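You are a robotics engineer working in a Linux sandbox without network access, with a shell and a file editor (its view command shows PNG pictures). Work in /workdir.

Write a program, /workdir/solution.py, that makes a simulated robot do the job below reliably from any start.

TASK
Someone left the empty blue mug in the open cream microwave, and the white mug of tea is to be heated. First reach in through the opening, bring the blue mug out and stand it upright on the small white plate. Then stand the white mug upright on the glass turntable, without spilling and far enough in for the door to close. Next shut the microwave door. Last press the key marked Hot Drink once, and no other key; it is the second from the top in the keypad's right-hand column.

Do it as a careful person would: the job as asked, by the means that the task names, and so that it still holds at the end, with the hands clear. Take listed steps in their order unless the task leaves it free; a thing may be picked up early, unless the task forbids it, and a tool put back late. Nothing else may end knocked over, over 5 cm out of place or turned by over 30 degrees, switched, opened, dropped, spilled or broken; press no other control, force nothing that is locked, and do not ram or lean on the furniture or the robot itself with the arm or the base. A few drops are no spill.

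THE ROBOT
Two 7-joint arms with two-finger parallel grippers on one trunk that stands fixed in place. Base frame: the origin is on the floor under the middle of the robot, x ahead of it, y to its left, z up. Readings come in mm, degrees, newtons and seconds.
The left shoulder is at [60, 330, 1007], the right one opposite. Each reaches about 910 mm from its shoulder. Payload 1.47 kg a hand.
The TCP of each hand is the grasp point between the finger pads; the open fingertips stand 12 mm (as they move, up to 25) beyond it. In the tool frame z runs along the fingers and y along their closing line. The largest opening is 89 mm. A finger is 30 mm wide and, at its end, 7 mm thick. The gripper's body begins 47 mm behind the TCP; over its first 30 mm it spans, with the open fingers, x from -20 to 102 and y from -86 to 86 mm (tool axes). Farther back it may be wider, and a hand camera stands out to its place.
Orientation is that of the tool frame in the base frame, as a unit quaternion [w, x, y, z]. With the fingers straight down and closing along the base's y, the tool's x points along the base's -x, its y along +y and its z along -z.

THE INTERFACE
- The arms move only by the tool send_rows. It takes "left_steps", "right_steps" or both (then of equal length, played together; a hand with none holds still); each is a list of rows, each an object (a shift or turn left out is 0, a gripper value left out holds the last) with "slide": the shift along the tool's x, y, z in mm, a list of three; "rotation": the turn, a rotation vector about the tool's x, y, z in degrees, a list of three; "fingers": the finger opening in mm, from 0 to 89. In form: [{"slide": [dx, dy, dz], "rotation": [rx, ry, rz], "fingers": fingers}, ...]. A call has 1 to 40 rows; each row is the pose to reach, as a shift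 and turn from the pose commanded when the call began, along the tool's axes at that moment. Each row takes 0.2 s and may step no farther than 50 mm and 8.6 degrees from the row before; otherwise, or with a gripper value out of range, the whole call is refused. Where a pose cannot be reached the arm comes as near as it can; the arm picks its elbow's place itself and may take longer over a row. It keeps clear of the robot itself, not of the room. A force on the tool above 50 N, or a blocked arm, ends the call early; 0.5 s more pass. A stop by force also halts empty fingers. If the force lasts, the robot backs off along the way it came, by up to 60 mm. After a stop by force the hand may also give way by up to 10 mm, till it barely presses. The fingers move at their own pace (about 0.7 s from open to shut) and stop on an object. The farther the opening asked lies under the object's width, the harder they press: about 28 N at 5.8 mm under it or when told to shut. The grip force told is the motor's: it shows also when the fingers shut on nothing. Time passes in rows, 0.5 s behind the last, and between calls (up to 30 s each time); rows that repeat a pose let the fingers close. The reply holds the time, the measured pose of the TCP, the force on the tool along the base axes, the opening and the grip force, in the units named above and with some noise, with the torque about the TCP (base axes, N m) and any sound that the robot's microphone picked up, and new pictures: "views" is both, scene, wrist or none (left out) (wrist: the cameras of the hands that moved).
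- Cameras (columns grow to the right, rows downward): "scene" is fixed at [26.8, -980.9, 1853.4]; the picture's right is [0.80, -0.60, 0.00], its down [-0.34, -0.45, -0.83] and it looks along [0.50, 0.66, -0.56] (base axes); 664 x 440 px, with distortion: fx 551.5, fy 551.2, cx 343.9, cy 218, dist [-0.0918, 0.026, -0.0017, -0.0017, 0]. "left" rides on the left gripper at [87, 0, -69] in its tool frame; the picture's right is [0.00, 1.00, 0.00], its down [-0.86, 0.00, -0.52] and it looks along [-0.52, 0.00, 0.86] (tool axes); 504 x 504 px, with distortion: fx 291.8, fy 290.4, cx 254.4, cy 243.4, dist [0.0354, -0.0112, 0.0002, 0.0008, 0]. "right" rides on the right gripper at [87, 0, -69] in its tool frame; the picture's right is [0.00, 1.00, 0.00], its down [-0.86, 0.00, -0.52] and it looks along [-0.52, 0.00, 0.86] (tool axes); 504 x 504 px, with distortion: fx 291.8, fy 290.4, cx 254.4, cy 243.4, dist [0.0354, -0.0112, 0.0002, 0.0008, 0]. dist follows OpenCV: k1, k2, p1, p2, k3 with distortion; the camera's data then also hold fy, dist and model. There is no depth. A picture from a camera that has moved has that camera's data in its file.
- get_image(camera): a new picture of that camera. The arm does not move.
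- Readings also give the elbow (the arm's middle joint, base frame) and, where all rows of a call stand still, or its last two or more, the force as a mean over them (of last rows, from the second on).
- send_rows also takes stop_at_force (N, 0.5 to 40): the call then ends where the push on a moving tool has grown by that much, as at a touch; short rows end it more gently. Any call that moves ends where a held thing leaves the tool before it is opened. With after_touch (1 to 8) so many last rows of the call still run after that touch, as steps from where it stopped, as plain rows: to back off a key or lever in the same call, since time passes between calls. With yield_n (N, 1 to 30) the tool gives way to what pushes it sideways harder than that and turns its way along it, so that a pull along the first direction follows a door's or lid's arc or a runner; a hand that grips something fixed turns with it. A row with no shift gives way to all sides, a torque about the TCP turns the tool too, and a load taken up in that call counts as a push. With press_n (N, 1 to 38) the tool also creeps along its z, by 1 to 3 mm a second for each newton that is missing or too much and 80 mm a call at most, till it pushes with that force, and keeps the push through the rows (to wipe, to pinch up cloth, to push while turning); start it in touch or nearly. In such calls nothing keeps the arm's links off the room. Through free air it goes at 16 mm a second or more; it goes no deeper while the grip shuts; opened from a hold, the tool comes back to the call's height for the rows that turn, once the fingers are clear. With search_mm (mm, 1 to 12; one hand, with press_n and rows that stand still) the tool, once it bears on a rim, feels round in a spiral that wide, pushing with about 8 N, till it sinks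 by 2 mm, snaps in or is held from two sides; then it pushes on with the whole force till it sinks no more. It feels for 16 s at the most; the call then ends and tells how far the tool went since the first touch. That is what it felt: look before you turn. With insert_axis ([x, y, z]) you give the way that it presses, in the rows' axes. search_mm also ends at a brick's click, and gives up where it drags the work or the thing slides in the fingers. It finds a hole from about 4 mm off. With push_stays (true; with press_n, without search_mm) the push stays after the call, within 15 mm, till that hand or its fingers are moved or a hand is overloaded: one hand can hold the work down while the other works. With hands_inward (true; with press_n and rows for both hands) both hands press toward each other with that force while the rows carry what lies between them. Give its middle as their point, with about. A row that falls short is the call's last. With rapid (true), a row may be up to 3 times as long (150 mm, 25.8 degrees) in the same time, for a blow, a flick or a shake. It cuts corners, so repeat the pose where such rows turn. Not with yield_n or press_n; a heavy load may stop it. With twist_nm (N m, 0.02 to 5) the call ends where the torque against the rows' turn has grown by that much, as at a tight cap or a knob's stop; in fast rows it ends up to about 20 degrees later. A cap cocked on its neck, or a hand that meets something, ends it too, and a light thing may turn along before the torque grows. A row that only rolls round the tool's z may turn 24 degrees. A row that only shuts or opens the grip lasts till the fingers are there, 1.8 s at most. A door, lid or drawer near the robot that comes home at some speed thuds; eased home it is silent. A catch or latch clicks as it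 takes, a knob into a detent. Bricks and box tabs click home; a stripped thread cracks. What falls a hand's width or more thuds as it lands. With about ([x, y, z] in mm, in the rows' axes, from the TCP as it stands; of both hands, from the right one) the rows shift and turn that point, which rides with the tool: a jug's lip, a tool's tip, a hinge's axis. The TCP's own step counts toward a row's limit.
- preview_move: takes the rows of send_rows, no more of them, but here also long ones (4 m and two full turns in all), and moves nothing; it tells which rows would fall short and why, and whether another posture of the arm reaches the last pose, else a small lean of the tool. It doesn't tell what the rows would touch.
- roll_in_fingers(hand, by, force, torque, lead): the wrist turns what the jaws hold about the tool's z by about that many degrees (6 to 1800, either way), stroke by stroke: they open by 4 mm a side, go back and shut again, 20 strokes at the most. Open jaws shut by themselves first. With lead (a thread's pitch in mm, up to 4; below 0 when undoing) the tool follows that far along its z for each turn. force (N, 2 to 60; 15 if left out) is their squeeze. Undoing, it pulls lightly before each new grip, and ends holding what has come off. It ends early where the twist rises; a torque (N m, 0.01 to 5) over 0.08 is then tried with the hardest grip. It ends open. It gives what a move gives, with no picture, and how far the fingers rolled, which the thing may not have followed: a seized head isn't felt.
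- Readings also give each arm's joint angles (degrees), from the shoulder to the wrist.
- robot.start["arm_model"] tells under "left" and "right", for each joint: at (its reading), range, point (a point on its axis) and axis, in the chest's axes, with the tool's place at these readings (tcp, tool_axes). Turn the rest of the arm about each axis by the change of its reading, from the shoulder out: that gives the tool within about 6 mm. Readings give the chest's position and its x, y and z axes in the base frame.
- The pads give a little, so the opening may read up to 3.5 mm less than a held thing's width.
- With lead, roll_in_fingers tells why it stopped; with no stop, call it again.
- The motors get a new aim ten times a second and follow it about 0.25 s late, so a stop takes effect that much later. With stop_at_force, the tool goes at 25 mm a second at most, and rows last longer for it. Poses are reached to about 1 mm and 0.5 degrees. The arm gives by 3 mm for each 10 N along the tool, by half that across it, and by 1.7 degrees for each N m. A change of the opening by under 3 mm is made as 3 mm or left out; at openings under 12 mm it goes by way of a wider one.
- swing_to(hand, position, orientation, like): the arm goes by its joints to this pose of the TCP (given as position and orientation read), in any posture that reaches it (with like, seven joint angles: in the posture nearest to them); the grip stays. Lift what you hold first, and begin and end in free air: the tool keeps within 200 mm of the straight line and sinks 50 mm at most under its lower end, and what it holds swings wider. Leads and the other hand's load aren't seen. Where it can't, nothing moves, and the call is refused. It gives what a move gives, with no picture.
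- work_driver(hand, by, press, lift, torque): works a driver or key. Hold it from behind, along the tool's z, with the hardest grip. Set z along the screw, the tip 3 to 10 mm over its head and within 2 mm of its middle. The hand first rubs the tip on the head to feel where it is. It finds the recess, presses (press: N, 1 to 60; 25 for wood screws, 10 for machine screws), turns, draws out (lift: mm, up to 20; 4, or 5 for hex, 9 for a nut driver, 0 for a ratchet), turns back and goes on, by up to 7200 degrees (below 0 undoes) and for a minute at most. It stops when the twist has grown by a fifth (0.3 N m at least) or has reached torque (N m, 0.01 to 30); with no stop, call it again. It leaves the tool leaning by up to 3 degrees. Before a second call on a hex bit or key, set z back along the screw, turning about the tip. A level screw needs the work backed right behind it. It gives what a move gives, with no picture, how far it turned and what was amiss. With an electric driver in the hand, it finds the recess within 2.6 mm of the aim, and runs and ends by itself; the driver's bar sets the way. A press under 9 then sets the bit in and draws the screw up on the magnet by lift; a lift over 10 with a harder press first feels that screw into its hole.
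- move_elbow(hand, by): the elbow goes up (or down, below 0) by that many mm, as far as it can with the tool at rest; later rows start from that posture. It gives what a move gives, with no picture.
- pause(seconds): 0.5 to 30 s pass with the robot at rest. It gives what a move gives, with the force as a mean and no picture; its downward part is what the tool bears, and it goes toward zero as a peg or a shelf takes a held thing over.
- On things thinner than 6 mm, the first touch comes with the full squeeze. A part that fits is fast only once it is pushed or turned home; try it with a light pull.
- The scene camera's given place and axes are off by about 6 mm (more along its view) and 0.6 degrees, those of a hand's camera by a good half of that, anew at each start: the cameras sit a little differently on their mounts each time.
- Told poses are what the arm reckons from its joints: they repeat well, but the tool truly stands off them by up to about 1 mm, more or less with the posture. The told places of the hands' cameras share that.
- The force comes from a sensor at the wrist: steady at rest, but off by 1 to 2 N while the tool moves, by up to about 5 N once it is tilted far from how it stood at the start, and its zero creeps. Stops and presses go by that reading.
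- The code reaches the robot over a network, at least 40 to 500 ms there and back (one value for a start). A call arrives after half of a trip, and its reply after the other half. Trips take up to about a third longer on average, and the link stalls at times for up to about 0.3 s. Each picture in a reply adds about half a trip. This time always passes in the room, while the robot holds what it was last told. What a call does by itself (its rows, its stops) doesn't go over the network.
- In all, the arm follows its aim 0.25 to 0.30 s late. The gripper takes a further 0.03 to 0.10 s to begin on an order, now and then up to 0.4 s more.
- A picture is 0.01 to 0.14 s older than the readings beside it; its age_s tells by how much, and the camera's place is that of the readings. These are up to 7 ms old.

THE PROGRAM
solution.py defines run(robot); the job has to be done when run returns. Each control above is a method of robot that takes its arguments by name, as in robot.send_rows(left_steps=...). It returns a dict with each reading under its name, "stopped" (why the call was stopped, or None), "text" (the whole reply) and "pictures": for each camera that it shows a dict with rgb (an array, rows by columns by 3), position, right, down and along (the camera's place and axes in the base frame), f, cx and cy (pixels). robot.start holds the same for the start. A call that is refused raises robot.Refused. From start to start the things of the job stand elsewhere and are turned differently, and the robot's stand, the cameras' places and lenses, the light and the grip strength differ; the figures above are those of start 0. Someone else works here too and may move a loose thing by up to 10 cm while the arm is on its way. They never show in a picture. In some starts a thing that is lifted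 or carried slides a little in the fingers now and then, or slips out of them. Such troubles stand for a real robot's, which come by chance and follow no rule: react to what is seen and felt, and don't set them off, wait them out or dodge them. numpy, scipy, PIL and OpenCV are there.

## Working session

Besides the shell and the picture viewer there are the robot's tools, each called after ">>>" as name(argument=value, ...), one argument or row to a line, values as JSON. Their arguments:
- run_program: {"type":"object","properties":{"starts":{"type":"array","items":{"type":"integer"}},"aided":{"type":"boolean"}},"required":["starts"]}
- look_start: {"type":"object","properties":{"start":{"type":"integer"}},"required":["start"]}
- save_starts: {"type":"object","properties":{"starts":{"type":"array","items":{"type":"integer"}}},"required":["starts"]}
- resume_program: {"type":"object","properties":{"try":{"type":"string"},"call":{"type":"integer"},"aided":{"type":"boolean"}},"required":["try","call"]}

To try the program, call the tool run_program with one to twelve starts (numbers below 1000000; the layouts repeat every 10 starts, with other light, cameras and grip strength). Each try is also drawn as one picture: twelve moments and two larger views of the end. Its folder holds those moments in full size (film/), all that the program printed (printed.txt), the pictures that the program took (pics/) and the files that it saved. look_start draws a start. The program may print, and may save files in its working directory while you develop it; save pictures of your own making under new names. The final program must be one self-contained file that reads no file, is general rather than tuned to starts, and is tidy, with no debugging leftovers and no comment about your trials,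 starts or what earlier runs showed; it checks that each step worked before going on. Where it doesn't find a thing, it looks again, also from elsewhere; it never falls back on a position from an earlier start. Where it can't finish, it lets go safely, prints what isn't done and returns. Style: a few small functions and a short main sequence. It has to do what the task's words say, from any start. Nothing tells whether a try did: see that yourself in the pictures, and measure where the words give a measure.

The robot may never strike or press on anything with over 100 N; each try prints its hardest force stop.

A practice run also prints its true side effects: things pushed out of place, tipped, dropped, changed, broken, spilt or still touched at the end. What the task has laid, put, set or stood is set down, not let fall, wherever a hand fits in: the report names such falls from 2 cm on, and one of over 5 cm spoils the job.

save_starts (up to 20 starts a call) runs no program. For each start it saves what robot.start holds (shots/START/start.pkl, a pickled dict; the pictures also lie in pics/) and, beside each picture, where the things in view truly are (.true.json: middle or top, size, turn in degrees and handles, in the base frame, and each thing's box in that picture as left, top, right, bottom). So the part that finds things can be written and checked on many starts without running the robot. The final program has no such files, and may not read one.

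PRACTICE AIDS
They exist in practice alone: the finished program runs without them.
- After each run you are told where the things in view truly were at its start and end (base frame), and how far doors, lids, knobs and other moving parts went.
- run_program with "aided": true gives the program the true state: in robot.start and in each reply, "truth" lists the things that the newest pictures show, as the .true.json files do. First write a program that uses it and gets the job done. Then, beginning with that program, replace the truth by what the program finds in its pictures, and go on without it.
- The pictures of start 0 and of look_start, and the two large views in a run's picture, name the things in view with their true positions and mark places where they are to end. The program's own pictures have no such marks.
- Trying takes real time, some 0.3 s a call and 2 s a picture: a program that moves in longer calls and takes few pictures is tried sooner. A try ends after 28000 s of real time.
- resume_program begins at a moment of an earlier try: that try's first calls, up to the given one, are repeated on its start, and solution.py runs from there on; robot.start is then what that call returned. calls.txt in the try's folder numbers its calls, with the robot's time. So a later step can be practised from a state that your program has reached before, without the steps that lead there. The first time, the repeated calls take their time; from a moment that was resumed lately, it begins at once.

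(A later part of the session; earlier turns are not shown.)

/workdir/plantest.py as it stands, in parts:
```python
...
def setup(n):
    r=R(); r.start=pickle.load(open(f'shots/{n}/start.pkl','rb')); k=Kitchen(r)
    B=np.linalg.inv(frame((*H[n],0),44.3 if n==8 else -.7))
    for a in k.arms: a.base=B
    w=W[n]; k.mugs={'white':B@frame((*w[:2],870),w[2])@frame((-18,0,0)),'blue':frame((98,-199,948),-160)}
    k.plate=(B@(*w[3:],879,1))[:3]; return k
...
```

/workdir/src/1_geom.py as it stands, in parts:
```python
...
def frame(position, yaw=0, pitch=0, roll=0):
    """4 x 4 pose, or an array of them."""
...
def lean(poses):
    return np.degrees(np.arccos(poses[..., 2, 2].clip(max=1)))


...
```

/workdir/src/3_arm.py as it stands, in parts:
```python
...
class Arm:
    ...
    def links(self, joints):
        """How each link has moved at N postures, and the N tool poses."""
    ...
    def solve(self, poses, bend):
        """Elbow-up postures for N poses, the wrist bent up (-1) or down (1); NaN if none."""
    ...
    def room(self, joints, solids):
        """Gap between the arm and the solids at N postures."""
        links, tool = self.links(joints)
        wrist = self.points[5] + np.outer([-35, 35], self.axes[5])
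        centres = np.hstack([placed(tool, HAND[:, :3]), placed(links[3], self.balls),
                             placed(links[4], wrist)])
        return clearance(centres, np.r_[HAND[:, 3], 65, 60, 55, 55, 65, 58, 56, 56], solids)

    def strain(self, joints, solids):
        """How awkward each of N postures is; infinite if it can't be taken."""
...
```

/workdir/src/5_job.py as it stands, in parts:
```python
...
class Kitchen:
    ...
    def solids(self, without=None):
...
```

```bash
cd /workdir && cat src/1_geom.py src/3_arm.py src/4_plan.py
```

```text
"""Swap the mugs in the microwave, shut its door and press Hot Drink.

Things are found by fitting their outlines to the edges in the hand cameras'
pictures. Once the microwave is found, everything is reckoned in its frame:
origin on the floor under the hinge, x into the oven, y to the left (mm, degrees).
"""
from collections import namedtuple
from itertools import product

import cv2
import numpy as np
from scipy.spatial.transform import Rotation, Slerp

COUNTER, TURNTABLE = 870, 948           # heights that a mug stands on
PLATE_WELL, PLATE_RIM, PLATE_RADIUS = 9, 20, 100
MUG_RADIUS, MUG_HEIGHT = 40, 95
OPEN, TIP = 89, 25                      # full opening; shut fingertips beyond the TCP
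NAIL = (13, 0, TIP, 1)                  # their upper edge, in the tool frame
READY = np.array([0, -45, 0, 110, 0, 58, 0.])   # joints: hand high and drawn in
ROOMY = [(-80, -55, 0, 40, -150, -80, -170), (80, 70, 0, 145, 150, 100, 170)]   # joints: from, to

# Solids to keep off: x from, to; y from, to; z from, to; radius added all round.
FURNITURE = [
    (-200, 400, -600, 90, 0, COUNTER, 0),           # counter
    (-450, 400, -2000, -590, 0, COUNTER, 0),        # its deeper part
    (-170, 400, -2000, -930, 0, 1000, 0),           # groceries
    (380, 500, -2000, 90, 0, 2500, 0),              # wall
    (-90, 400, -800, 90, 1420, 2500, 0),            # wall cupboard
    (-200, 400, 85, 800, 0, 2500, 0),               # tall cupboard
    (-20, 320, -500, -395, COUNTER, 1185, 0),       # microwave: keypad block
    (15, 320, -395, -365, COUNTER, 1185, 0),        # right wall
    (15, 320, -365, 0, COUNTER, 937, 0),            # floor
    (20, 320, -365, 0, 1155, 1185, 0),              # roof
    (10, 320, -22, 22, COUNTER, 1185, 0),           # left wall
    (160, 160, -192, -192, 0, TURNTABLE + 2, 128),  # turntable
]
DOOR_OPEN = [(-395, 10, -22, 22, 895, 1185, 0), (-390, -372, -45, 0, 955, 1120, 0)]     # with hooks
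DOOR_SHUT = [(-20, 20, -395, 0, 895, 1185, 0)]
UNSEEN = [(300, 2000, -2000, 2000, 0, 1185, 0)]     # in the robot's frame, until the oven is found
# Balls that cover the hand: x, y, z in the tool frame, radius.
HAND = np.array([(0, 45, -5, 20), (0, -45, -5, 20), (0, 60, -55, 28), (0, -60, -55, 28),
                 (2, 22, -88, 38), (2, -22, -88, 38), (91, 0, -86, 20), (0, 0, -140, 48),
                 (0, 0, -200, 45), (0, 0, -255, 52)], float)


class Trouble(Exception):
    """A step did not work."""


# ---------------------------------------------------------------- geometry

def xyz(*parts):
    return np.stack(np.broadcast_arrays(*parts), -1).astype(float)


def combinations(*choices):
    return [grid.ravel() for grid in np.meshgrid(*choices, indexing="ij")]


def unit(vectors):
    return vectors / (np.linalg.norm(vectors, axis=-1, keepdims=True) + 1e-9)


def frame(position, yaw=0, pitch=0, roll=0):
    """4 x 4 pose, or an array of them."""
    position, angles = np.broadcast_arrays(position, xyz(yaw, pitch, roll))
    pose = np.tile(np.eye(4), position.shape[:-1] + (1, 1))
    turn = Rotation.from_euler("ZYX", np.array(angles).reshape(-1, 3), degrees=True)
    pose[..., :3, :3] = turn.as_matrix().reshape(position.shape + (3,))
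    pose[..., :3, 3] = position
    return pose


def pointing(target, yaw, pitch, distance=0):
    """Tool pose, camera uppermost, that points at the target from a distance."""
    return frame(target, yaw, pitch) @ frame(xyz(-distance, 0, 0), 180, -90)


def heading(vector):
    return np.degrees(np.arctan2(vector[..., 1], vector[..., 0]))


def lean(poses):
    return np.degrees(np.arccos(poses[..., 2, 2].clip(max=1)))


def placed(poses, points):
    """The same points under each of N poses."""
    flat = points.reshape(-1, 3) @ poses[:, :3, :3].swapaxes(1, 2) + poses[:, None, :3, 3]
    return flat.reshape((len(poses),) + points.shape)


def apart(poses, pose):
    """How far poses are from a pose, counting their turn too."""
    return np.linalg.norm((poses - pose) * (60, 0, 0, 1), axis=(-2, -1))


def between(start, end, step, turn=6):
    """Evenly spaced poses after start, up to and including end."""
    turns = Rotation.from_matrix([start[:3, :3], end[:3, :3]])
    shift = end[:3, 3] - start[:3, 3]
    angle = np.degrees((turns[0].inv() * turns[1]).magnitude())
    count = int(max(np.linalg.norm(shift) / step, angle / turn)) + 1
    share = np.arange(1, count + 1) / count
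    poses = frame(start[:3, 3] + share[:, None] * shift)
    poses[:, :3, :3] = Slerp([0, 1], turns)(share).as_matrix()
    return poses


def stretches(poses, postures):
    """A long way in runs of a few poses, each with the posture that it ends in."""
    runs = np.array_split(np.arange(len(poses)), len(poses) // 9 + 1)
    return [(poses[run], postures[run[-1]]) for run in runs]


def clearance(centres, radii, solids):
    """Smallest gap between each set of balls and the solids."""
    solids = np.array(solids, float)
    centres = centres[..., None, :]
    out = np.maximum(solids[:, 0:6:2] - centres, centres - solids[:, 1:6:2]).clip(0)
    aside = (np.hypot(out[..., 0], out[..., 1]) - solids[:, 6]).clip(0)
    return (np.hypot(aside, out[..., 2]).min(-1) - radii).min(-1)


# ---------------------------------------------------------------- one arm

class Arm:
    """One arm with its hand camera. `base` is the robot's pose in the working frame."""

    def __init__(self, robot, side):
        self.robot, self.side, self.reply, self.clicks = robot, side, robot.start, 0
        self.base, self.camera_shift = np.eye(4), np.zeros(3)
        self.random, self.trail = np.random.default_rng(0), []
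        model = robot.start["arm_model"][side]
        self.zero, self.limits = np.array(model["at"]), np.array(model["range"]).T
        self.axes = unit(np.array(model["axis"]))
        self.points = np.add(model["point"], robot.start["chest position"])
        self.tool = self.pose()
        elbow, wrist = self.points[3], self.points[5]
        forearm = self.axes[4] * np.sign(self.axes[4] @ (elbow - wrist))
        self.balls = np.array([elbow, elbow] + [wrist + d * forearm for d in (90, 170, 260, 250)])
        self.balls += np.outer((-40, 65, 0, 0, 0, 62), self.axes[3])    # cover elbow and forearm

    def order(self, control, **arguments):
        """Call one of the robot's controls; tells why it stopped, if it did."""
        self.reply = control(**arguments)
        self.clicks += "click" in self.reply["text"]
        return self.reply["stopped"]

    def read(self, name):
        return np.array(self.reply[f"{self.side}_{name}"])

    def pose(self):
        pose = frame(self.read("position"))
        pose[:3, :3] = Rotation.from_quat(np.roll(self.read("orientation"), -1)).as_matrix()
        return self.base @ pose

    def shoulder(self):
        return self.base[:3] @ np.r_[self.points[0], 1]

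    def links(self, joints):
        """How each link has moved at N postures, and the N tool poses."""
        link, links = self.base, []
        for axis, point, angle in zip(self.axes, self.points, np.radians(joints - self.zero).T):
            step = np.tile(np.eye(4), (len(joints), 1, 1))
            step[:, :3, :3] = Rotation.from_rotvec(angle[:, None] * axis).as_matrix()
            step[:, :3, 3] = point - step[:, :3, :3] @ point
            link = link @ step
            links.append(link)
        return np.array(links), link @ self.tool

    def solve(self, poses, bend):
        """Elbow-up postures for N poses, the wrist bent up (-1) or down (1); NaN if none."""
        joints = np.tile([0, 10 - 15 * bend, 0, 110, 0, 55. * bend, 0], (len(poses), 1))
        azimuth = heading(poses[:, :3, 3] - 200 * poses[:, :3, 2] - self.shoulder())
        joints[:, 0] = (azimuth - heading(self.base[:, 0])) * self.axes[0, 2]
        for _ in range(25):
            links, tool = self.links(joints)
            axes = np.einsum("jnab,jb->nja", links[..., :3, :3], self.axes)
            points = np.einsum("jnab,jb->nja", links[..., :3, :], np.c_[self.points, np.ones(7)])
            effect = np.dstack([np.cross(axes, tool[:, None, :3, 3] - points) / 300, axes])
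            effect[:, 2] = 0
            turn = Rotation.from_matrix(poses[:, :3, :3] @ tool[:, :3, :3].swapaxes(1, 2))
            miss = np.hstack([(poses - tool)[:, :3, 3] / 300, turn.as_rotvec()])
            step = np.linalg.solve(effect @ effect.swapaxes(1, 2) + 1e-4 * np.eye(7),
                                   effect @ miss[..., None])[..., 0]
            step /= np.maximum(1, 2.5 * abs(step).max(1, keepdims=True))
            joints = (joints + np.degrees(step) + 178) % 360 - 178
        joints[(abs(miss).max(1) > 0.003) | (bend * joints[:, 5] < -10)] = np.nan
        return joints

    def room(self, joints, solids):
        """Gap between the arm and the solids at N postures."""
        links, tool = self.links(joints)
        wrist = self.points[5] + np.outer([-35, 35], self.axes[5])
        centres = np.hstack([placed(tool, HAND[:, :3]), placed(links[3], self.balls),
                             placed(links[4], wrist)])
        return clearance(centres, np.r_[HAND[:, 3], 65, 60, 55, 55, 65, 58, 56, 56], solids)

    def strain(self, joints, solids):
        """How awkward each of N postures is; infinite if it can't be taken."""
        failed, joints = np.isnan(joints[:, 0]), np.nan_to_num(joints)
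        gap = self.room(joints, solids)
        slack = np.minimum(joints - self.limits[0], self.limits[1] - joints).min(1)
        slack = np.minimum(slack, joints[:, 3] - 25)
        wrist = abs(joints[:, 5])
        lacks = xyz((35 - gap) / 15, (15 - gap) / 4, (30 - slack) / 12, (25 - wrist) / 20)
        strain = (lacks.clip(0) ** 2).sum(1) + ((joints[:, [4, 6]] / (90, 150)) ** 2).sum(1)
        return np.where(failed | (gap < 3) | (slack < 7), np.inf, strain)

    def short_of(self, pose):
        return apart(pose, self.pose()) > 10

    def settle(self, pose, joints):
        """Go by the joints to the planned pose and posture, if the arm has strayed from them."""
        strayed = abs(self.read("joint angles") - joints).max()
        if strayed <= 10 and not self.short_of(pose):
            return
        NOTE("drift", (self.read("joint angles") - joints).round(), "SHORT" * int(self.short_of(pose)))
        pose = np.linalg.inv(self.base) @ pose
        turn = np.roll(Rotation.from_matrix(pose[:3, :3]).as_quat(), 1)
        try:
            if self.order(self.robot.swing_to, hand=self.side, position=pose[:3, 3].tolist(),
                          orientation=turn.tolist(), like=joints.tolist()):
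                raise Trouble(self.reply["stopped"])
        except self.robot.Refused:
            if strayed > 45:
                raise

    def free_way(self, goal, solids):
        """A short way to a posture that keeps off the solids, by way of two other postures."""
        now = self.read("joint angles")
        ends, shape = np.array([now, goal]), (240, 2, 7)
        scatter = np.array([25, 20, 0, 30, 30, 30, 0.])
        detours = (READY - ends) * (np.arange(7) > 0) + self.random.normal(0, scatter, shape)
        vias = ends + detours * self.random.uniform(-0.4, 1, (240, 2, 1)).clip(0)
        for _ in range(6):
            vias = vias.clip(np.minimum(ends, ROOMY[0]), np.maximum(ends, ROOMY[1]))
            ways = np.hstack([[[now]] * 240, vias, [[goal]] * 240])
            gaps = self.room(np.linspace(ways[:, :-1], ways[:, 1:], 16, axis=2).reshape(-1, 7),
                             solids).reshape(240, 3, 16)
            turns = abs(np.diff(ways, axis=1))[..., :6].max(2)
            length = turns * (1 + ((50 - gaps).clip(0) ** 2).mean(2) / 100) + 15 * (turns > 1)
            order = np.argsort(length.sum(1) - 25 * gaps.min((1, 2)).clip(max=25))
            gaps = gaps[order[0]].ravel()
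            if gaps.min() > min(25, gaps[0] - 3, gaps[-1] - 3):
                break
            vias = np.tile(vias[order[:12]], (20, 1, 1))
            vias[12:] += self.random.normal(0, scatter / 2, shape)[12:]
        if gaps.min() < min(3, gaps[0] - 3):
            raise Trouble(f"no free way for the {self.side} arm")
        return ways[order[0]]

    def in_stretches(self, way):
        """A way from posture to posture as tool poses, a row apart."""
        postures = np.linspace(way[:-1], way[1:], 400, axis=1).reshape(-1, 7)
        poses = self.links(postures)[1]
        gone = np.linalg.norm(np.diff(poses, axis=0) * (220, 220, 220, 1), axis=(1, 2)).cumsum()
        rows = np.searchsorted(gone, np.linspace(0, gone[-1], int(gone[-1] / 38) + 2)[1:])
        return stretches(poses[rows], postures[rows])

    def swing(self, goal, solids):
        """Take the empty hand to a posture."""
        for _ in range(4):
            try:
                for poses, posture in self.in_stretches(self.free_way(goal, solids)):
                    if self.follow(poses):
                        raise Trouble(self.reply["stopped"])
                    self.settle(poses[-1], posture)
                return
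            except self.robot.Refused:
                continue
        raise Trouble(f"the {self.side} arm is in its own way")

    def follow(self, poses, **options):
        """Take the tool through the poses, a row each; tells why it stopped, if it did."""
        for first in range(0, len(poses), 40):
            steps = np.linalg.inv(self.pose()) @ poses[first:first + 40]
            turns = Rotation.from_matrix(steps[:, :3, :3]).as_rotvec(degrees=True)
            rows = [{"slide": step[:3, 3].tolist(), "rotation": turn.tolist()}
                    for step, turn in zip(steps, turns)]
            if self.order(self.robot.send_rows, **{self.side + "_steps": rows}, **options):
                break
        return self.reply["stopped"]

    def line(self, pose, step=20, **options):
        return self.follow(between(self.pose(), pose, step), **options)

    def glide(self, poses, **options):
        """Follow a stretch of a planned way."""
        self.trail += list(poses)
        if self.follow(poses, **options) or self.short_of(poses[-1]):
            raise Trouble(self.reply["stopped"] or f"the {self.side} arm fell short")

    def retrace(self):
        """Go back along the stretches followed since the last grip."""
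        if self.trail:
            trail = np.array(self.trail)
            self.follow(trail[apart(trail, self.pose()).argmin()::-1], stop_at_force=15)

    def grip(self, opening):
        self.trail = []
        self.order(self.robot.send_rows, **{self.side + "_steps": [{"fingers": opening}]})
        return self.read("gripper_width")

    def holding(self):
        return 8 < self.read("gripper_width") < 85

    def look(self):
        picture = self.robot.get_image(camera=self.side)["pictures"][self.side]
        return View(picture, self.base, self.pose()[:3, :3] @ self.camera_shift)



# ---------------------------------------------------------------- planning

Hold = namedtuple("Hold", "arm bend grasp")     # grasp: the tool's pose in the mug's frame
UP = frame((0, 0, 15))                          # from standing to hovering
MUG_BALLS = np.vstack([ring(30, 22, 8)[:, 0], ring(30, 80, 8)[:, 0], (62, 0, 45)])   # of radius 22


def grasps():
    """Tool poses on a mug: round its body, and by the upper bend of its handle."""
    from_above = pointing((0, 0, 74), *combinations((145, 180, 215, -35, 0, 35), (55, 72, 90)))
    yaw, pitch, height = combinations((-35, 0, 35), (4, 10), (44, 51))
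    from_the_side = pointing(xyz(0, 0, height), yaw, pitch, 2)
    pitch = np.array([0, 5, 10, 15, 20, 35])
    pinches = pointing(xyz(72 - pitch / 15, 0, 57.3 + 0.42 * pitch), 180, pitch)
    return np.vstack([from_above, from_the_side, pinches])


def by_handle(grasp):
    return grasp[..., 0, 3] > MUG_RADIUS


def in_oven(points):
    return (points[..., 0] > -40) & (points[..., 1] > -380)


def drawn_back(tools):
    """Where the open hand waits before and after a grasp: clear of the mug and out of the oven."""
    depth = np.where(in_oven(tools[..., 3]), tools[..., 0, 3], 0)
    return tools @ frame(xyz(0, 0, -np.maximum(75, depth)))


def on_plate(mug):
    return mug[2, 3] == COUNTER + PLATE_WELL


def upright(mug):
    """An upright mug that reaches as low as this leaning one."""
    return frame(mug[:3, 3] - (0, 0, MUG_RADIUS * np.radians(lean(mug))), heading(mug[:, 0]))


def post(centre, top, radius, bottom=0):
    """An upright cylinder as a solid."""
    return (centre[0], centre[0], centre[1], centre[1], bottom, top, radius)


def way_out(place, front, veer):
    """Corners (x, y, z, yaw) from a place up over the turntable's lip and out of the oven."""
    x, y, _, yaw = place
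    if not in_oven(place):
        return [place]
    return [place, (min(x, 84), y, TURNTABLE + 24, yaw), (min(x, 45), y, TURNTABLE + 40, yaw),
            (min(x, front), min(y, -210) if veer else y, TURNTABLE + 40, yaw + veer)]


def ways(start, end):
    """The corners of ways for a hovering mug to go from one pose to another, the lowest first."""
    a, b = (np.r_[pose[:3, 3], heading(pose[:, 0])] for pose in (start, end))
    short = (b[3] - a[3] + 180) % 360 - 180
    for heights, turn, door, detour in product(
            [(18, 18), (44, 44), (66, 66), (90, 90), (118, 44), (118, 118), (150, 44), (150, 150)],
            (short, short - 360 * np.sign(short)),
            [(-88, 0), (-120, 0), (-75, 25), (-75, -25)], (False, True)):
        b[3] = a[3] + turn
        out, into = way_out(a, *door), way_out(b, *door)[::-1]
        cruise = np.linspace(out[-1], into[0], 3)
        cruise[:, 2] = COUNTER + np.repeat(heights, (2, 1))
        if detour:
            cruise[1, :2] = door[0], -560       # round the microwave's corner
        yield np.array([*out, *cruise, *into])


def along(corners, rise):
    """Mug poses from corner to corner, a row apart and rising by no more than so much in each."""
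    legs = np.diff(corners, axis=0)
    counts = np.ceil(np.maximum(np.linalg.norm(legs / (18, 18, 18, 6), axis=1), legs[:, 2] / rise))
    way = np.vstack([corners[0]] + [np.linspace(p, q, int(n) + 1)[1:]
                                    for p, q, n in zip(corners, corners[1:], counts)])
    return frame(way[:, :3], way[:, 3])


def route(hold, start, end, solids):
    """Stretches that carry the mug upright from start to end, or None."""
    arm, options = hold.arm, np.array(list(ways(start, end)))
    spots, index = np.unique(options.reshape(-1, 4), axis=0, return_inverse=True)
    postures = arm.solve(frame(spots[:, :3], spots[:, 3]) @ hold.grasp, hold.bend)
    strains = arm.strain(postures, solids)[index].reshape(len(options), -1)
    limit = min(14, max(strains[0, [0, -1]]) + 4)
    for corners in options[strains.max(1) < limit]:
        mugs = along(corners, 3 if by_handle(hold.grasp) else 18)   # pinched, it may swing down
        gaps = clearance(placed(mugs[:-1], MUG_BALLS), 22, solids)
        if (gaps < np.minimum(8, gaps[0] - 1 + np.arange(len(gaps)))).any():
            continue
        postures = arm.solve(mugs @ hold.grasp, hold.bend)
        if abs(np.diff(postures, axis=0)).max() < 25 and arm.strain(postures, solids).max() < limit:
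            return stretches(mugs @ hold.grasp, postures)
    return None


def efforts(arms, places, solids, handle_cost):
    """Every hold, and what it costs to pick up or set down the mug with it at each place."""
    shapes, holds, table = grasps(), [], []
    poses = (places @ shapes[:, None]).reshape(-1, 4, 4)
    for arm in arms:
        for bend in (-1, 1):
            strain = np.zeros(len(poses))
            for stage in (poses, UP @ poses, drawn_back(poses)):
                left = np.isfinite(strain)
                if left.any():
                    strain[left] += arm.strain(arm.solve(stage[left], bend), solids) / 2
            holds += [Hold(arm, bend, grasp) for grasp in shapes]
            table.append(strain.reshape(len(shapes), -1) + handle_cost * by_handle(shapes[:, None]))
    return holds, np.vstack(table) + 2.5


def next_move(arms, mug, goals, relays, solids, handle_cost):
    """A hold, its skew, and where to take the mug: to a goal, or to a relay for a better hold.

    Fingers that close on the handle turn the mug square, so they may come at it a little askew.
    """
    skews = np.array([0, -10, 10, -20, 20])
    places = np.vstack([mug @ frame((0, 0, 0), skews), goals, relays])
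    holds, effort = efforts(arms, places, solids, handle_cost)
    effort[:, :len(skews)] += handle_cost * abs(skews) / 3
    for _ in range(150):
        to_go = np.repeat([np.inf, 0, np.inf], [len(skews), len(goals), len(relays)])
        for _ in range(3):
            to_go = np.minimum(to_go, (effort + (effort + to_go).min(1, keepdims=True)).min(0))
        here = first = to_go[:len(skews)].argmin()
        if np.isinf(to_go[first]):
            break
        moves = []
        while to_go[here] > 0:
            total = effort[:, [here]] + effort + to_go + apart(places, places[here]) / 500
            hold, there = np.unravel_index(total.argmin(), total.shape)
            if not route(holds[hold], UP @ places[here], UP @ places[there], solids):
                effort[hold, [here, there]] += 0.5, 1.5
                NOTE("no route", holds[hold].arm.side, hold, places[here][:3, 3], places[there][:3, 3])
                break
            here = there
            moves.append((holds[hold], skews[first], places[there]))
        else:
            return moves[0]
    raise Trouble("no way found to move the mug")


def door_sweep(arm, solids):
    """Tool poses and postures that lead the fingertips round behind the door's top edge."""
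    angles, options = np.linspace(103, 6, 40), []
    for radius, pitch, turn in zip(*combinations((320, 280, 240), (50, 62, 74), (-25, 0))):
        tips = placed(frame((0, 0, 0), -angles), np.array([-35, -radius, 1158]))
        poses = pointing(tips, heading(tips - arm.shoulder()) + turn * angles / 90,
                         np.interp(angles, (6, 60), (35, pitch)), TIP)
        postures = arm.solve(poses, 1)
        options.append((arm.strain(postures, solids).max() - radius / 100, poses, postures))
    strain, poses, postures = min(options, key=lambda option: option[0])
    if np.isinf(strain):
        raise Trouble("the door is out of reach")
    return poses, postures
```

```bash
cd /workdir && cat src/2_see.py && cat plantest.py | head -60 && ls runs | tail -8 && cat build.sh && cat src/devlog.py
```

```text
# ---------------------------------------------------------------- seeing

class View:
    """An undistorted picture and its edges, placed in the working frame."""

    def __init__(self, picture, base, shift=0):
        self.axes = np.array([picture[k] for k in ("right", "down", "along")]) @ base[:3, :3].T
        self.eye = base[:3] @ np.r_[picture["position"], 1] + shift
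        self.lens = np.array([[picture["f"], 0, picture["cx"]],
                              [0, picture.get("fy", picture["f"]), picture["cy"]], [0, 0, 1]])
        self.rgb = cv2.undistort(np.float32(picture["rgb"]), self.lens,
                                 np.array(picture.get("dist", np.zeros(5)), float))
        smooth = cv2.GaussianBlur(self.rgb, (0, 0), 1)
        slope = cv2.Sobel(smooth, -1, 1, 0) + 1j * cv2.Sobel(smooth, -1, 0, 1)
        slope = 8 * np.take_along_axis(slope, abs(slope).argmax(2)[..., None], 2)[..., 0]
        ridge = cv2.Canny(np.int16(slope.real), np.int16(slope.imag), 80, 160, L2gradient=True)
        way = np.exp(2j * np.angle(slope)) * (ridge > 0) * abs(slope) / (abs(slope) + 100)
        self.edges = np.float32(np.dstack([way.real, way.imag]))

    def project(self, points):
        """Pixels as complex numbers, column + row * j."""
        seen = (points - self.eye) @ (self.lens @ self.axes).T
        return (seen[..., 0] + 1j * seen[..., 1]) / np.maximum(seen[..., 2], 1e-3)

    def ignore(self, points):
        """Wipe out the edges of a thing that these points enclose."""
        pixels = self.project(points)
        corners = np.int32(xyz(pixels.real, pixels.imag).clip(-3000, 3000))
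        cv2.fillConvexPoly(self.edges, cv2.convexHull(corners), 0)

    def support(self, strokes, blur):
        """For each stroke: near 1 if an edge runs along it, near 0 if not; NaN ones are hidden."""
        ends = self.project(np.nan_to_num(strokes))
        way = np.exp(2j * np.angle(ends[..., 1] - ends[..., 0]))
        edges = sample(cv2.GaussianBlur(self.edges, (0, 0), blur), ends.mean(-1))
        match = -2.5 * blur * (edges[..., 0] * way.real + edges[..., 1] * way.imag)
        return np.where(np.isnan(strokes[..., 0].sum(-1)), 0.3, match.clip(-1, 1))


def sample(image, pixels):
    return cv2.remap(image, np.float32(pixels.real), np.float32(pixels.imag), cv2.INTER_LINEAR)


def fit(outline, views, guess, spread, tries=2000, pull=0):
    """The parameters near the guess whose outline best meets the edges, and their score."""
    def score(trials, blur):
        return (np.mean([v.support(outline(trials, v.eye), blur).mean(1) for v in views], 0)
                - pull * np.linalg.norm(trials - guess, axis=1))

    random, spread = np.random.default_rng(0), np.array(spread, float)
    trials = guess + spread * random.uniform(-1, 1, (tries, len(spread)))
    scatter = 1.5 * spread / tries ** (1 / np.count_nonzero(spread))
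    for blur in (4, 4, 3, 3, 2, 2, 1.5, 1.5, 1.2, 1.2, 1.2, 1.2):
        parts = np.array_split(trials, len(trials) // 2000 + 1)
        scores = np.concatenate([score(part, blur) for part in parts])
        best = trials[np.argsort(-scores)[:int(10 * blur)]]
        trials = np.vstack([best, random.normal(np.repeat(best, 20, 0), scatter)])
        scatter *= 0.75
    return best[0], scores.max()


def chain(points):
    """Strokes from each point to the next."""
    return np.stack([points[..., :-1, :], points[..., 1:, :]], -2)


def lines(*specs):
    """Strokes along straight lines, each given as start, end and number of strokes."""
    return np.vstack([chain(np.linspace(start, end, count + 1)) for start, end, count in specs])


def arc(radius, height, angles):
    return xyz(radius * np.cos(angles), radius * np.sin(angles), height)


def ring(radius, height, count):
    return chain(arc(radius, height, np.linspace(0, 2 * np.pi, count + 1)))


def panel(x, left, right, low, high, across, up):
    """Strokes round a rectangle on the microwave's front."""
    a, b, c, d = (x, left, low), (x, right, low), (x, right, high), (x, left, high)
    return lines((a, b, across), (b, c, up), (c, d, across), (d, a, up))


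FINGER = lines(((10, 44.4, 12), (-10, 44.4, 12), 10), ((-15, 44.4, 7), (-15, 44.4, -20), 14),
               ((15, 51.4, 8), (15, 51.4, -2), 5), ((14, 45.4, 11), (14, 50.4, 11), 3))
FINGERS = np.vstack([FINGER, FINGER * (1, -1, 1)])

KEY = np.array([-15.5, -468, 1068.5])   # Hot Drink: right-hand column, under Reheat
DISPLAY = panel(-15, -412, -479.5, 1118.5, 1149.5, 10, 6)
KEYPAD = np.vstack([DISPLAY, panel(-15, -457.5, -478.5, 1085, 1103, 3, 3),
                    panel(-15, -456.5, -480, 1061, 1076, 3, 3)])
OVEN = np.vstack([
    DISPLAY, panel(21, -378, -386, 1094.5, 1116.5, 1, 3), panel(21, -378, -386, 961, 983, 1, 3),
    lines(((17, -20, 1174), (17, -380, 1174), 8), ((21, -20, 1157), (21, -380, 1157), 8),
          ((20, -30, 932.5), (20, -350, 932.5), 10), ((14, -20, 892), (14, -380, 892), 10),
          ((-15.5, -405, 909), (-15.5, -485, 909), 5), ((19, -17, 940), (19, -17, 1140), 6),
          ((24, -367, 950), (24, -367, 1140), 8), ((-12, -398, 920), (-12, -398, 1160), 10),
          ((-15, -489, 920), (-15, -489, 1160), 8))])
PLATE = ring(PLATE_RADIUS, PLATE_RIM - 1, 48)
RIM = np.vstack([ring(MUG_RADIUS, MUG_HEIGHT - 1, 20), ring(36.3, MUG_HEIGHT - 1, 20)])
HANDLE = xyz([45, 52.5, 61.5, 69.5, 72.5, 68.5, 61.5, 53, 45], 0,
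             [79.5, 80.5, 76.5, 67.5, 55, 43, 32.5, 23, 18.5])


def rigid(strokes):
    """Outline of a fixed shape under trials of x, y, z, yaw."""
    return lambda trials, eye: placed(frame(trials[:, :3], trials[:, 3]), strokes)


def mug_outline(poses, eye, handle=True):
    """Rim, sides, foot and handle of a mug at N poses, as seen from the eye."""
    eye = placed(np.linalg.inv(poses), eye)
    facing, aside = np.radians(heading(eye))[:, None], np.hypot(eye[:, :1], eye[:, 1:2])
    half = np.arccos(MUG_RADIUS / np.where(aside > 55, aside, np.nan))
    parts = [np.tile(RIM, (len(eye), 1, 1, 1)),
             chain(arc(37.5, 2, facing + half * np.linspace(-0.8, 0.8, 9)))]
    parts += [chain(arc(np.linspace(37.7, 39.7, 9), np.linspace(20, 88, 9), facing + side * half))
              for side in (-1, 1)]
    if handle:
        sight = unit(eye[:, None] - HANDLE)
        across = unit(np.cross(np.gradient(HANDLE, axis=0), sight))
        across *= np.hypot(3.5, 6.3 * across[..., 1:2])
        for distance in (15, 35, 60, 90):
            x, y, z = np.moveaxis(HANDLE + distance * sight, -1, 0)
            across[(np.hypot(x, y) < MUG_RADIUS) & (z < MUG_HEIGHT + 10)] = np.nan
        parts += [chain(HANDLE + side * across) for side in (-1, 1)]
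    return np.hstack(parts) @ poses[:, None, :3, :3].swapaxes(2, 3) + poses[:, None, None, :3, 3]


def looks_blue(view, feet):
    """Whether a mug at each of N places would have blue on it, seen from the side or from above."""
    red, green, blue = np.moveaxis(cv2.blur(view.rgb, (2, 2)), -1, 0)
    tinted = np.float32(blue > 1.25 * np.maximum(1.15 * red, green) + 4)
    tinted = cv2.dilate(tinted, np.ones((9, 9)))
    wall = arc(MUG_RADIUS, *combinations((60, 90), np.radians(range(0, 360, 30))))
    return sample(tinted, view.project(feet[:, None] + wall)).mean(1) > 0.1


def refine_mug(view, mug, turn):
    """The mug's pose (x along its handle) if it stands about where it is thought to, else None."""
    def outline(trials, eye):
        return mug_outline(frame(trials[:, :3], trials[:, 3]), eye)

    found = np.r_[mug[:3, 3], heading(mug[:, 0])]
    for spread in ((10, 10, 0, 0), (0, 0, 0, turn), (3, 3, 3, min(turn, 4))):
        found, score = fit(outline, [view], found, spread, 200)
    if score > 0.39 and abs(found[2] - mug[2, 3]) < 8:
        return frame(np.r_[found[:2], mug[2, 3]], found[3])
    return None


def held_mug(view, mug, tool):
    """The pose of the mug in the hand, which may have slid or swung between the pads."""
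    def slips(trials):
        return tool @ frame(trials[:, :3], 0, trials[:, 3]) @ np.linalg.inv(tool)

    def outline(trials, eye):
        return placed(slips(trials), strokes)

    strokes = mug_outline(mug[None], view.eye)[0]
    strokes = strokes[np.isfinite(strokes).all((1, 2))]
    fits = [fit(outline, [view], np.zeros(4), (slide, 2, slide, swing), 150 * swing, 0.004)
            for slide, swing in ((5, 5), (18, 18), (15, 50))]
    return slips(max(fits, key=lambda result: result[1])[0][None])[0] @ mug


def search_mug(view, colour, centre, reach):
    """The pose of an upright mug of that colour near the centre, or None."""
    def outline(feet, eye):
        fits = looks_blue(view, feet) == (colour == "blue")
        return mug_outline(frame(feet), eye, handle=False) + 1e4 * ~fits[:, None, None, None]

    foot, score = fit(outline, [view], centre, (reach, reach, 0), reach ** 2 // 8)
    return refine_mug(view, frame(foot), 180) if score > 0.4 else None


def search_plate(view, centre, reach, enough=0.5):
    """The middle of the plate's well, or None."""
    found, score = fit(rigid(PLATE), [view], np.r_[centre[:2], COUNTER, 0], (reach, reach, 0, 0),
                       reach ** 2 // 10 + 100)
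    return np.r_[found[:2], COUNTER + PLATE_WELL] if score > enough else None


def search_oven(view):
    """The robot's pose in the microwave's frame, sought over the floor in front of it, or None."""
    def outline(stands, eye):
        return placed(np.linalg.inv(frame(stands[:, :3], stands[:, 3])), OVEN)

    stand, score = fit(outline, [view], (-750, -430, 0, 0), (200, 270, 0, 65), 100000)
    return frame(stand[:3], stand[3]) if score > 0.42 else None


def display_lit(view):
    spots = xyz(KEY[0], *combinations(range(-462, -416), range(1123, 1146)))
    red, green, _ = sample(view.rgb, view.project(spots[None]))[0].T
    return np.mean(green > 1.3 * red + 25) > 0.03
import glob,pickle,time,sys
for f in sorted(glob.glob('src/[1-9]_*.py')): exec(open(f).read())
np.set_printoptions(precision=1,suppress=True,linewidth=200)
H={0:(734,451),1:(684,501),2:(684,501),4:(684,501),9:(684,501),3:(784,501),5:(784,401),7:(784,401),6:(684,401),8:(271,838)}
W=[(552,-201,-118,796,-323),(523,-188,126,763,-216),(552,-119,81,801,-256),(610,-171,142,830,-226),(543,-115,148,756,-203),(746,-202,77,961,-299),(580,-130,-127,943,-307),(656,-118,146,931,-291),(565,324,113,915,371),(574,-90,-97,935,-266)]
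def NOTE(*a): print('.',end='')
class R:
    Refused=KeyError
def setup(n):
    r=R(); r.start=pickle.load(open(f'shots/{n}/start.pkl','rb')); k=Kitchen(r)
    B=np.linalg.inv(frame((*H[n],0),44.3 if n==8 else -.7))
    for a in k.arms: a.base=B
    w=W[n]; k.mugs={'white':B@frame((*w[:2],870),w[2])@frame((-18,0,0)),'blue':frame((98,-199,948),-160)}
    k.plate=(B@(*w[3:],879,1))[:3]; return k
def sim(k,c,goals,tag=''):
    for i in range(4):
        if np.linalg.norm((goals-k.mugs[c])[:,:3,3],axis=1).min()<10: return True
        t=time.time()
        try: h,p=next_move(k.arms,k.mugs[c],goals,k.relays(c),k.solids(c),.5 if c=='blue' else 6)
        except Trouble as e: print(tag,e); return False
        P,Q=route(h,UP@k.mugs[c],UP@p,k.solids(c))[:2]; S=k.solids(c)
        print(tag,c,h.arm.side,h.bend,'hand' if h.grasp[0,3]>10 else 'body%d'%heading(h.grasp[:,0]),round(np.degrees(np.arcsin(-h.grasp[2,2]))),p[:3,3].round(),round(heading(p[:,0])),'rows',len(P),'top',round(P[:,2,3].max()-h.grasp[2,3]),'strain',h.arm.strain(Q,S)[[0,-1]],round(h.arm.strain(Q,S).max(),1),'gap',round(h.arm.room(Q,S).min()),round(time.time()-t),'s',flush=True)
        k.mugs[c]=p
if __name__=='__main__':
  for n in map(int,sys.argv[1]):
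    k=setup(n)
    sim(k,'blue',frame(k.plate,np.arange(0,360,10)),n)
    sim(k,'white',frame((125,-192,TURNTABLE),np.arange(0,360,10)),n)
025_start203
025_start204
025_start205
025_start206
025_start207
025_start208
025_start209
026_start205
#!/bin/bash
cd /workdir
if [ "$1" = final ]; then cat src/[1-9]_*.py | grep -v 'NOTE(' | python -c "import sys,re; sys.stdout.write(re.sub(r'\n{4,}','\n\n\n',sys.stdin.read()).rstrip()+'\n')" > solution.py
else cat src/[1-9]_*.py src/devlog.py > solution.py; fi
python -c "import ast;ast.parse(open('solution.py').read())"; wc -l solution.py

import pickle, time
np.set_printoptions(precision=1, suppress=True, linewidth=200)
class Spy:
    def __init__(s, r):
        s._r=r; s.start=r.start; s.Refused=r.Refused; s.log=[]; s.last=r.start; s.f=open('trace.txt','w'); s.n=0; s.seen=set()
    def note(s,*a): print(*a,file=s.f,flush=True)
    def __getattr__(s, name):
        fn=getattr(s._r,name)
        def call(**k):
            s.n+=1
            try: r=fn(**k)
            except Exception as e:
                s.note(s.n,name,'REFUSED',e); raise
            if name=='get_image':
                p=dict(r['pictures'][k['camera']]); p.update(cam=k['camera'],truth=r.get('truth'),n=s.n,read={a:b for a,b in s.last.items() if a not in('pictures','truth','text')})
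                s.log.append(p); T=[(t['name'][0],*map(int,t['centre']),int(t['yaw']),t['tilt']) for t in r.get('truth') or [] if t['name'] in('mug','side plate')]; s.note(s.n,'PIC',len(s.log)-1,k['camera'][0],*[t for t in T if t not in s.seen]); s.seen|=set(T)
            elif name=='preview_move': s.note(s.n,name,r['text'][:200])
            else:
                s.last=r; h=k.get('hand') or ('left' if 'left_steps' in k else 'right')
                extra=[l for l in r['text'].split('\n') if not l.startswith(('left','right','chest','time'))]
                s.note(s.n,name[:5],h[0],r['time'],np.round(r[h+'_position']).astype(int),np.round(r[h+'_joint angles']).astype(int),'F',np.array(r[h+'_contact_force']),'w',r[h+'_gripper_width'],r[h+'_grasp_force'],' '.join(extra).replace(' hand): the force on the tool changed by as much as was asked',' TOUCH').replace('(the readings are from after the stop); the commanded pose is now the measured one','')[:250])
            return r
        return call
_run=run
def run(robot):
    global SPY
    SPY=Spy(robot)
    try: _run(SPY)
    finally: pickle.dump(dict(start=robot.start,log=SPY.log),open('log.pkl','wb'))
def NOTE(*a): SPY.note('   #',*a)
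_fit=fit
def fit(outline,views,guess,spread,*a,**k):
    r=_fit(outline,views,guess,spread,*a,**k)
    import sys
    if tuple(spread)!=(10,10,0,0) and spread[0]: NOTE('fit',sys._getframe(1).f_code.co_name,r[0],round(r[1],2))
    return r
```

```bash
cd /workdir && cat runs/026_start205/trace.txt | cut -c1-220 | head -40; cat > t10.py <<'E'
from plantest import *
k=setup(5); a=k.arms[1]
q=np.array([[55,27,-6,105,-89,82,132.]]); tool=a.links(q)[1][0]; print(tool, lean(tool))
ang=np.arange(-24,60,8)
tools=tool@frame((0,0,0),0,ang); print(lean(tools))
S=k.solids('blue')
for b in(-1,1):
    Q=a.solve(tools,b); print(b); print(np.c_[ang,Q,a.strain(Q,S),a.room(np.nan_to_num(Q),S)])
print(a.limits)
E
python t10.py
```

```text
1 PIC 0 r ('m', 627, -64, 937, 146, 33) ('s', 961, -299, 880, 107, 0) ('m', 746, -202, 917, 77, 0)
   # fit held_mug [-6.4 -1.9  2.6  9.7] 0.17
   # fit held_mug [-13.8  -1.7   4.5 -33.2] 0.31
   # fit held_mug [-14.2  -1.7   5.  -33. ] 0.31
   # hang [-44.6  32.5 -63.5] 33.3
2 send_ r 173.0 [ 602  -47 1009] [ 55  27  -6 105 -89  82 132] F [ 0.2 -2.5 -2. ] w 14.0 28.5 
3 PIC 1 r ('m', 637, -71, 945, 145, 32)
   # fit held_mug [ 0.6  0.6  3.6 -3.6] 0.23
   # fit held_mug [ 0.   0.6  4.  -3.4] 0.23
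   # fit held_mug [  5.    0.6   9.4 -30.4] 0.34
   # hang [-37.3  24.5 -40.9] 31.9
4 send_ r 176.1 [ 602  -46 1008] [ 57  31  -7 105 -94  88 136] F [ 0.  -2.1 -2.5] w 14.0 27.5 
   # relay [-119.1 -489.   870. ] 140.0
5 send_ r 177.9 [ 627  -61 1004] [ 55  37  -8  96 -90  90 133] F [ 0.1 -2.5 -2.4] w 14.0 28.2 
6 PIC 2 r ('m', 664, -93, 946, 139, 25)
   # fit held_mug [-0.3 -0.   0.7 -1.7] 0.46
   # fit held_mug [-0.1  0.   0.8 -1.7] 0.46
   # fit held_mug [-0.4 -0.   0.5 -1.5] 0.46
   # hang [-1.9  1.5 -2.3] 25.1
7 send_ r 181.4 [627 -61 992] [ 55  38  -8  96 -90  90 135] F [ 0.2 -2.7 -1.6] w 14.0 27.7 stopped in row 7 (right TOUCH; the commanded pose now lies on the row's line, as far along as the tool got
8 send_ r 182.9 [627 -61 992] [ 55  38  -8  96 -90  90 134] F [ 0.1 -2.7  0.7] w 88.4 0.1 
9 send_ r 184.8 [570 -12 985] [ 61  40  -5  95 -86  97 134] F [ 0.3 -2.9  0.8] w 88.4 0.0 
10 PIC 3 r ('m', 648, -79, 917, 138, 0)
   # fit refine_mug [-119.1 -488.6  873.1  139.1] 0.7
[[   0.    -0.6    0.8 -174.1]
 [  -0.    -0.8   -0.6 -454.1]
 [   1.    -0.    -0.1 1008.9]
 [   0.     0.     0.     1. ]] 93.36719382532148
[117.4 109.4 101.4  93.4  85.4  77.4  69.4  61.4  53.4  45.4  37.4]
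-1
[[ -24.    49.6   53.7    0.    54.3  114.9  -77.2  -75.9    2.9  112.4]
 [ -16.    51.    54.4    0.    60.2  106.2  -78.6  -67.6    2.9  112.6]
 [  -8.    51.6   56.4    0.    63.7   98.2  -81.4  -60.6    3.2  112.7]
 [   0.    51.5   59.4    0.    65.3   90.8  -85.3  -55.2    4.   112.1]
 [   8.    50.9   63.1    0.    65.1   83.9  -89.7  -51.4    inf  100.2]
 [  16.    49.7   67.6    0.    63.    77.   -94.3  -49.1    inf   82. ]
 [  24.    48.1   72.6    0.    59.    70.1  -98.7  -48.4    inf   59.9]
 [  32.    46.2   78.5    0.    52.7   62.7 -102.5  -49.4    inf   42. ]
 [  40.    44.2   85.9    0.    42.3   54.6 -104.7  -52.6    inf   22.4]
 [  48.     nan    nan    nan    nan    nan    nan    nan    inf  414.4]
 [  56.     nan    nan    nan    nan    nan    nan    nan    inf  414.4]]
1
[[ -24.    45.2   19.4    0.   102.4  -70.5   68.2  115.8    1.2  112.4]
 [ -16.    47.1   21.3    0.   103.6  -78.1   72.8  122.     1.4  112.6]
 [  -8.    48.7   23.8    0.   104.5  -84.8   78.1  127.4    1.6  112.7]
 [   0.    50.    26.9    0.   105.   -90.8   84.1  132.     1.8  112.1]
 [   8.    50.9   30.5    0.   105.   -96.1   90.5  135.9    2.   100.2]
 [  16.    51.2   34.5    0.   104.6 -101.    97.2  139.1    2.1   88.1]
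 [  24.    51.1   39.     0.   103.6 -105.7  104.   141.5    2.3   73.6]
 [  32.    50.4   43.7    0.   102.  -110.4  111.   143.3    2.4   56.1]
 [  40.    49.2   48.5    0.    99.9 -115.4  117.9  144.2    2.6   38.7]
 [  48.    47.3   53.4    0.    97.3 -120.9  124.6  144.2    3.6   21.2]
 [  56.    45.    58.2    0.    94.3 -127.4  131.1  143.2   14.8    3.9]]
[[-175. -116. -175.   -3. -175.  -95. -175.]
 [ 175.  118.  175.  181.  175.  178.  175.]]
```

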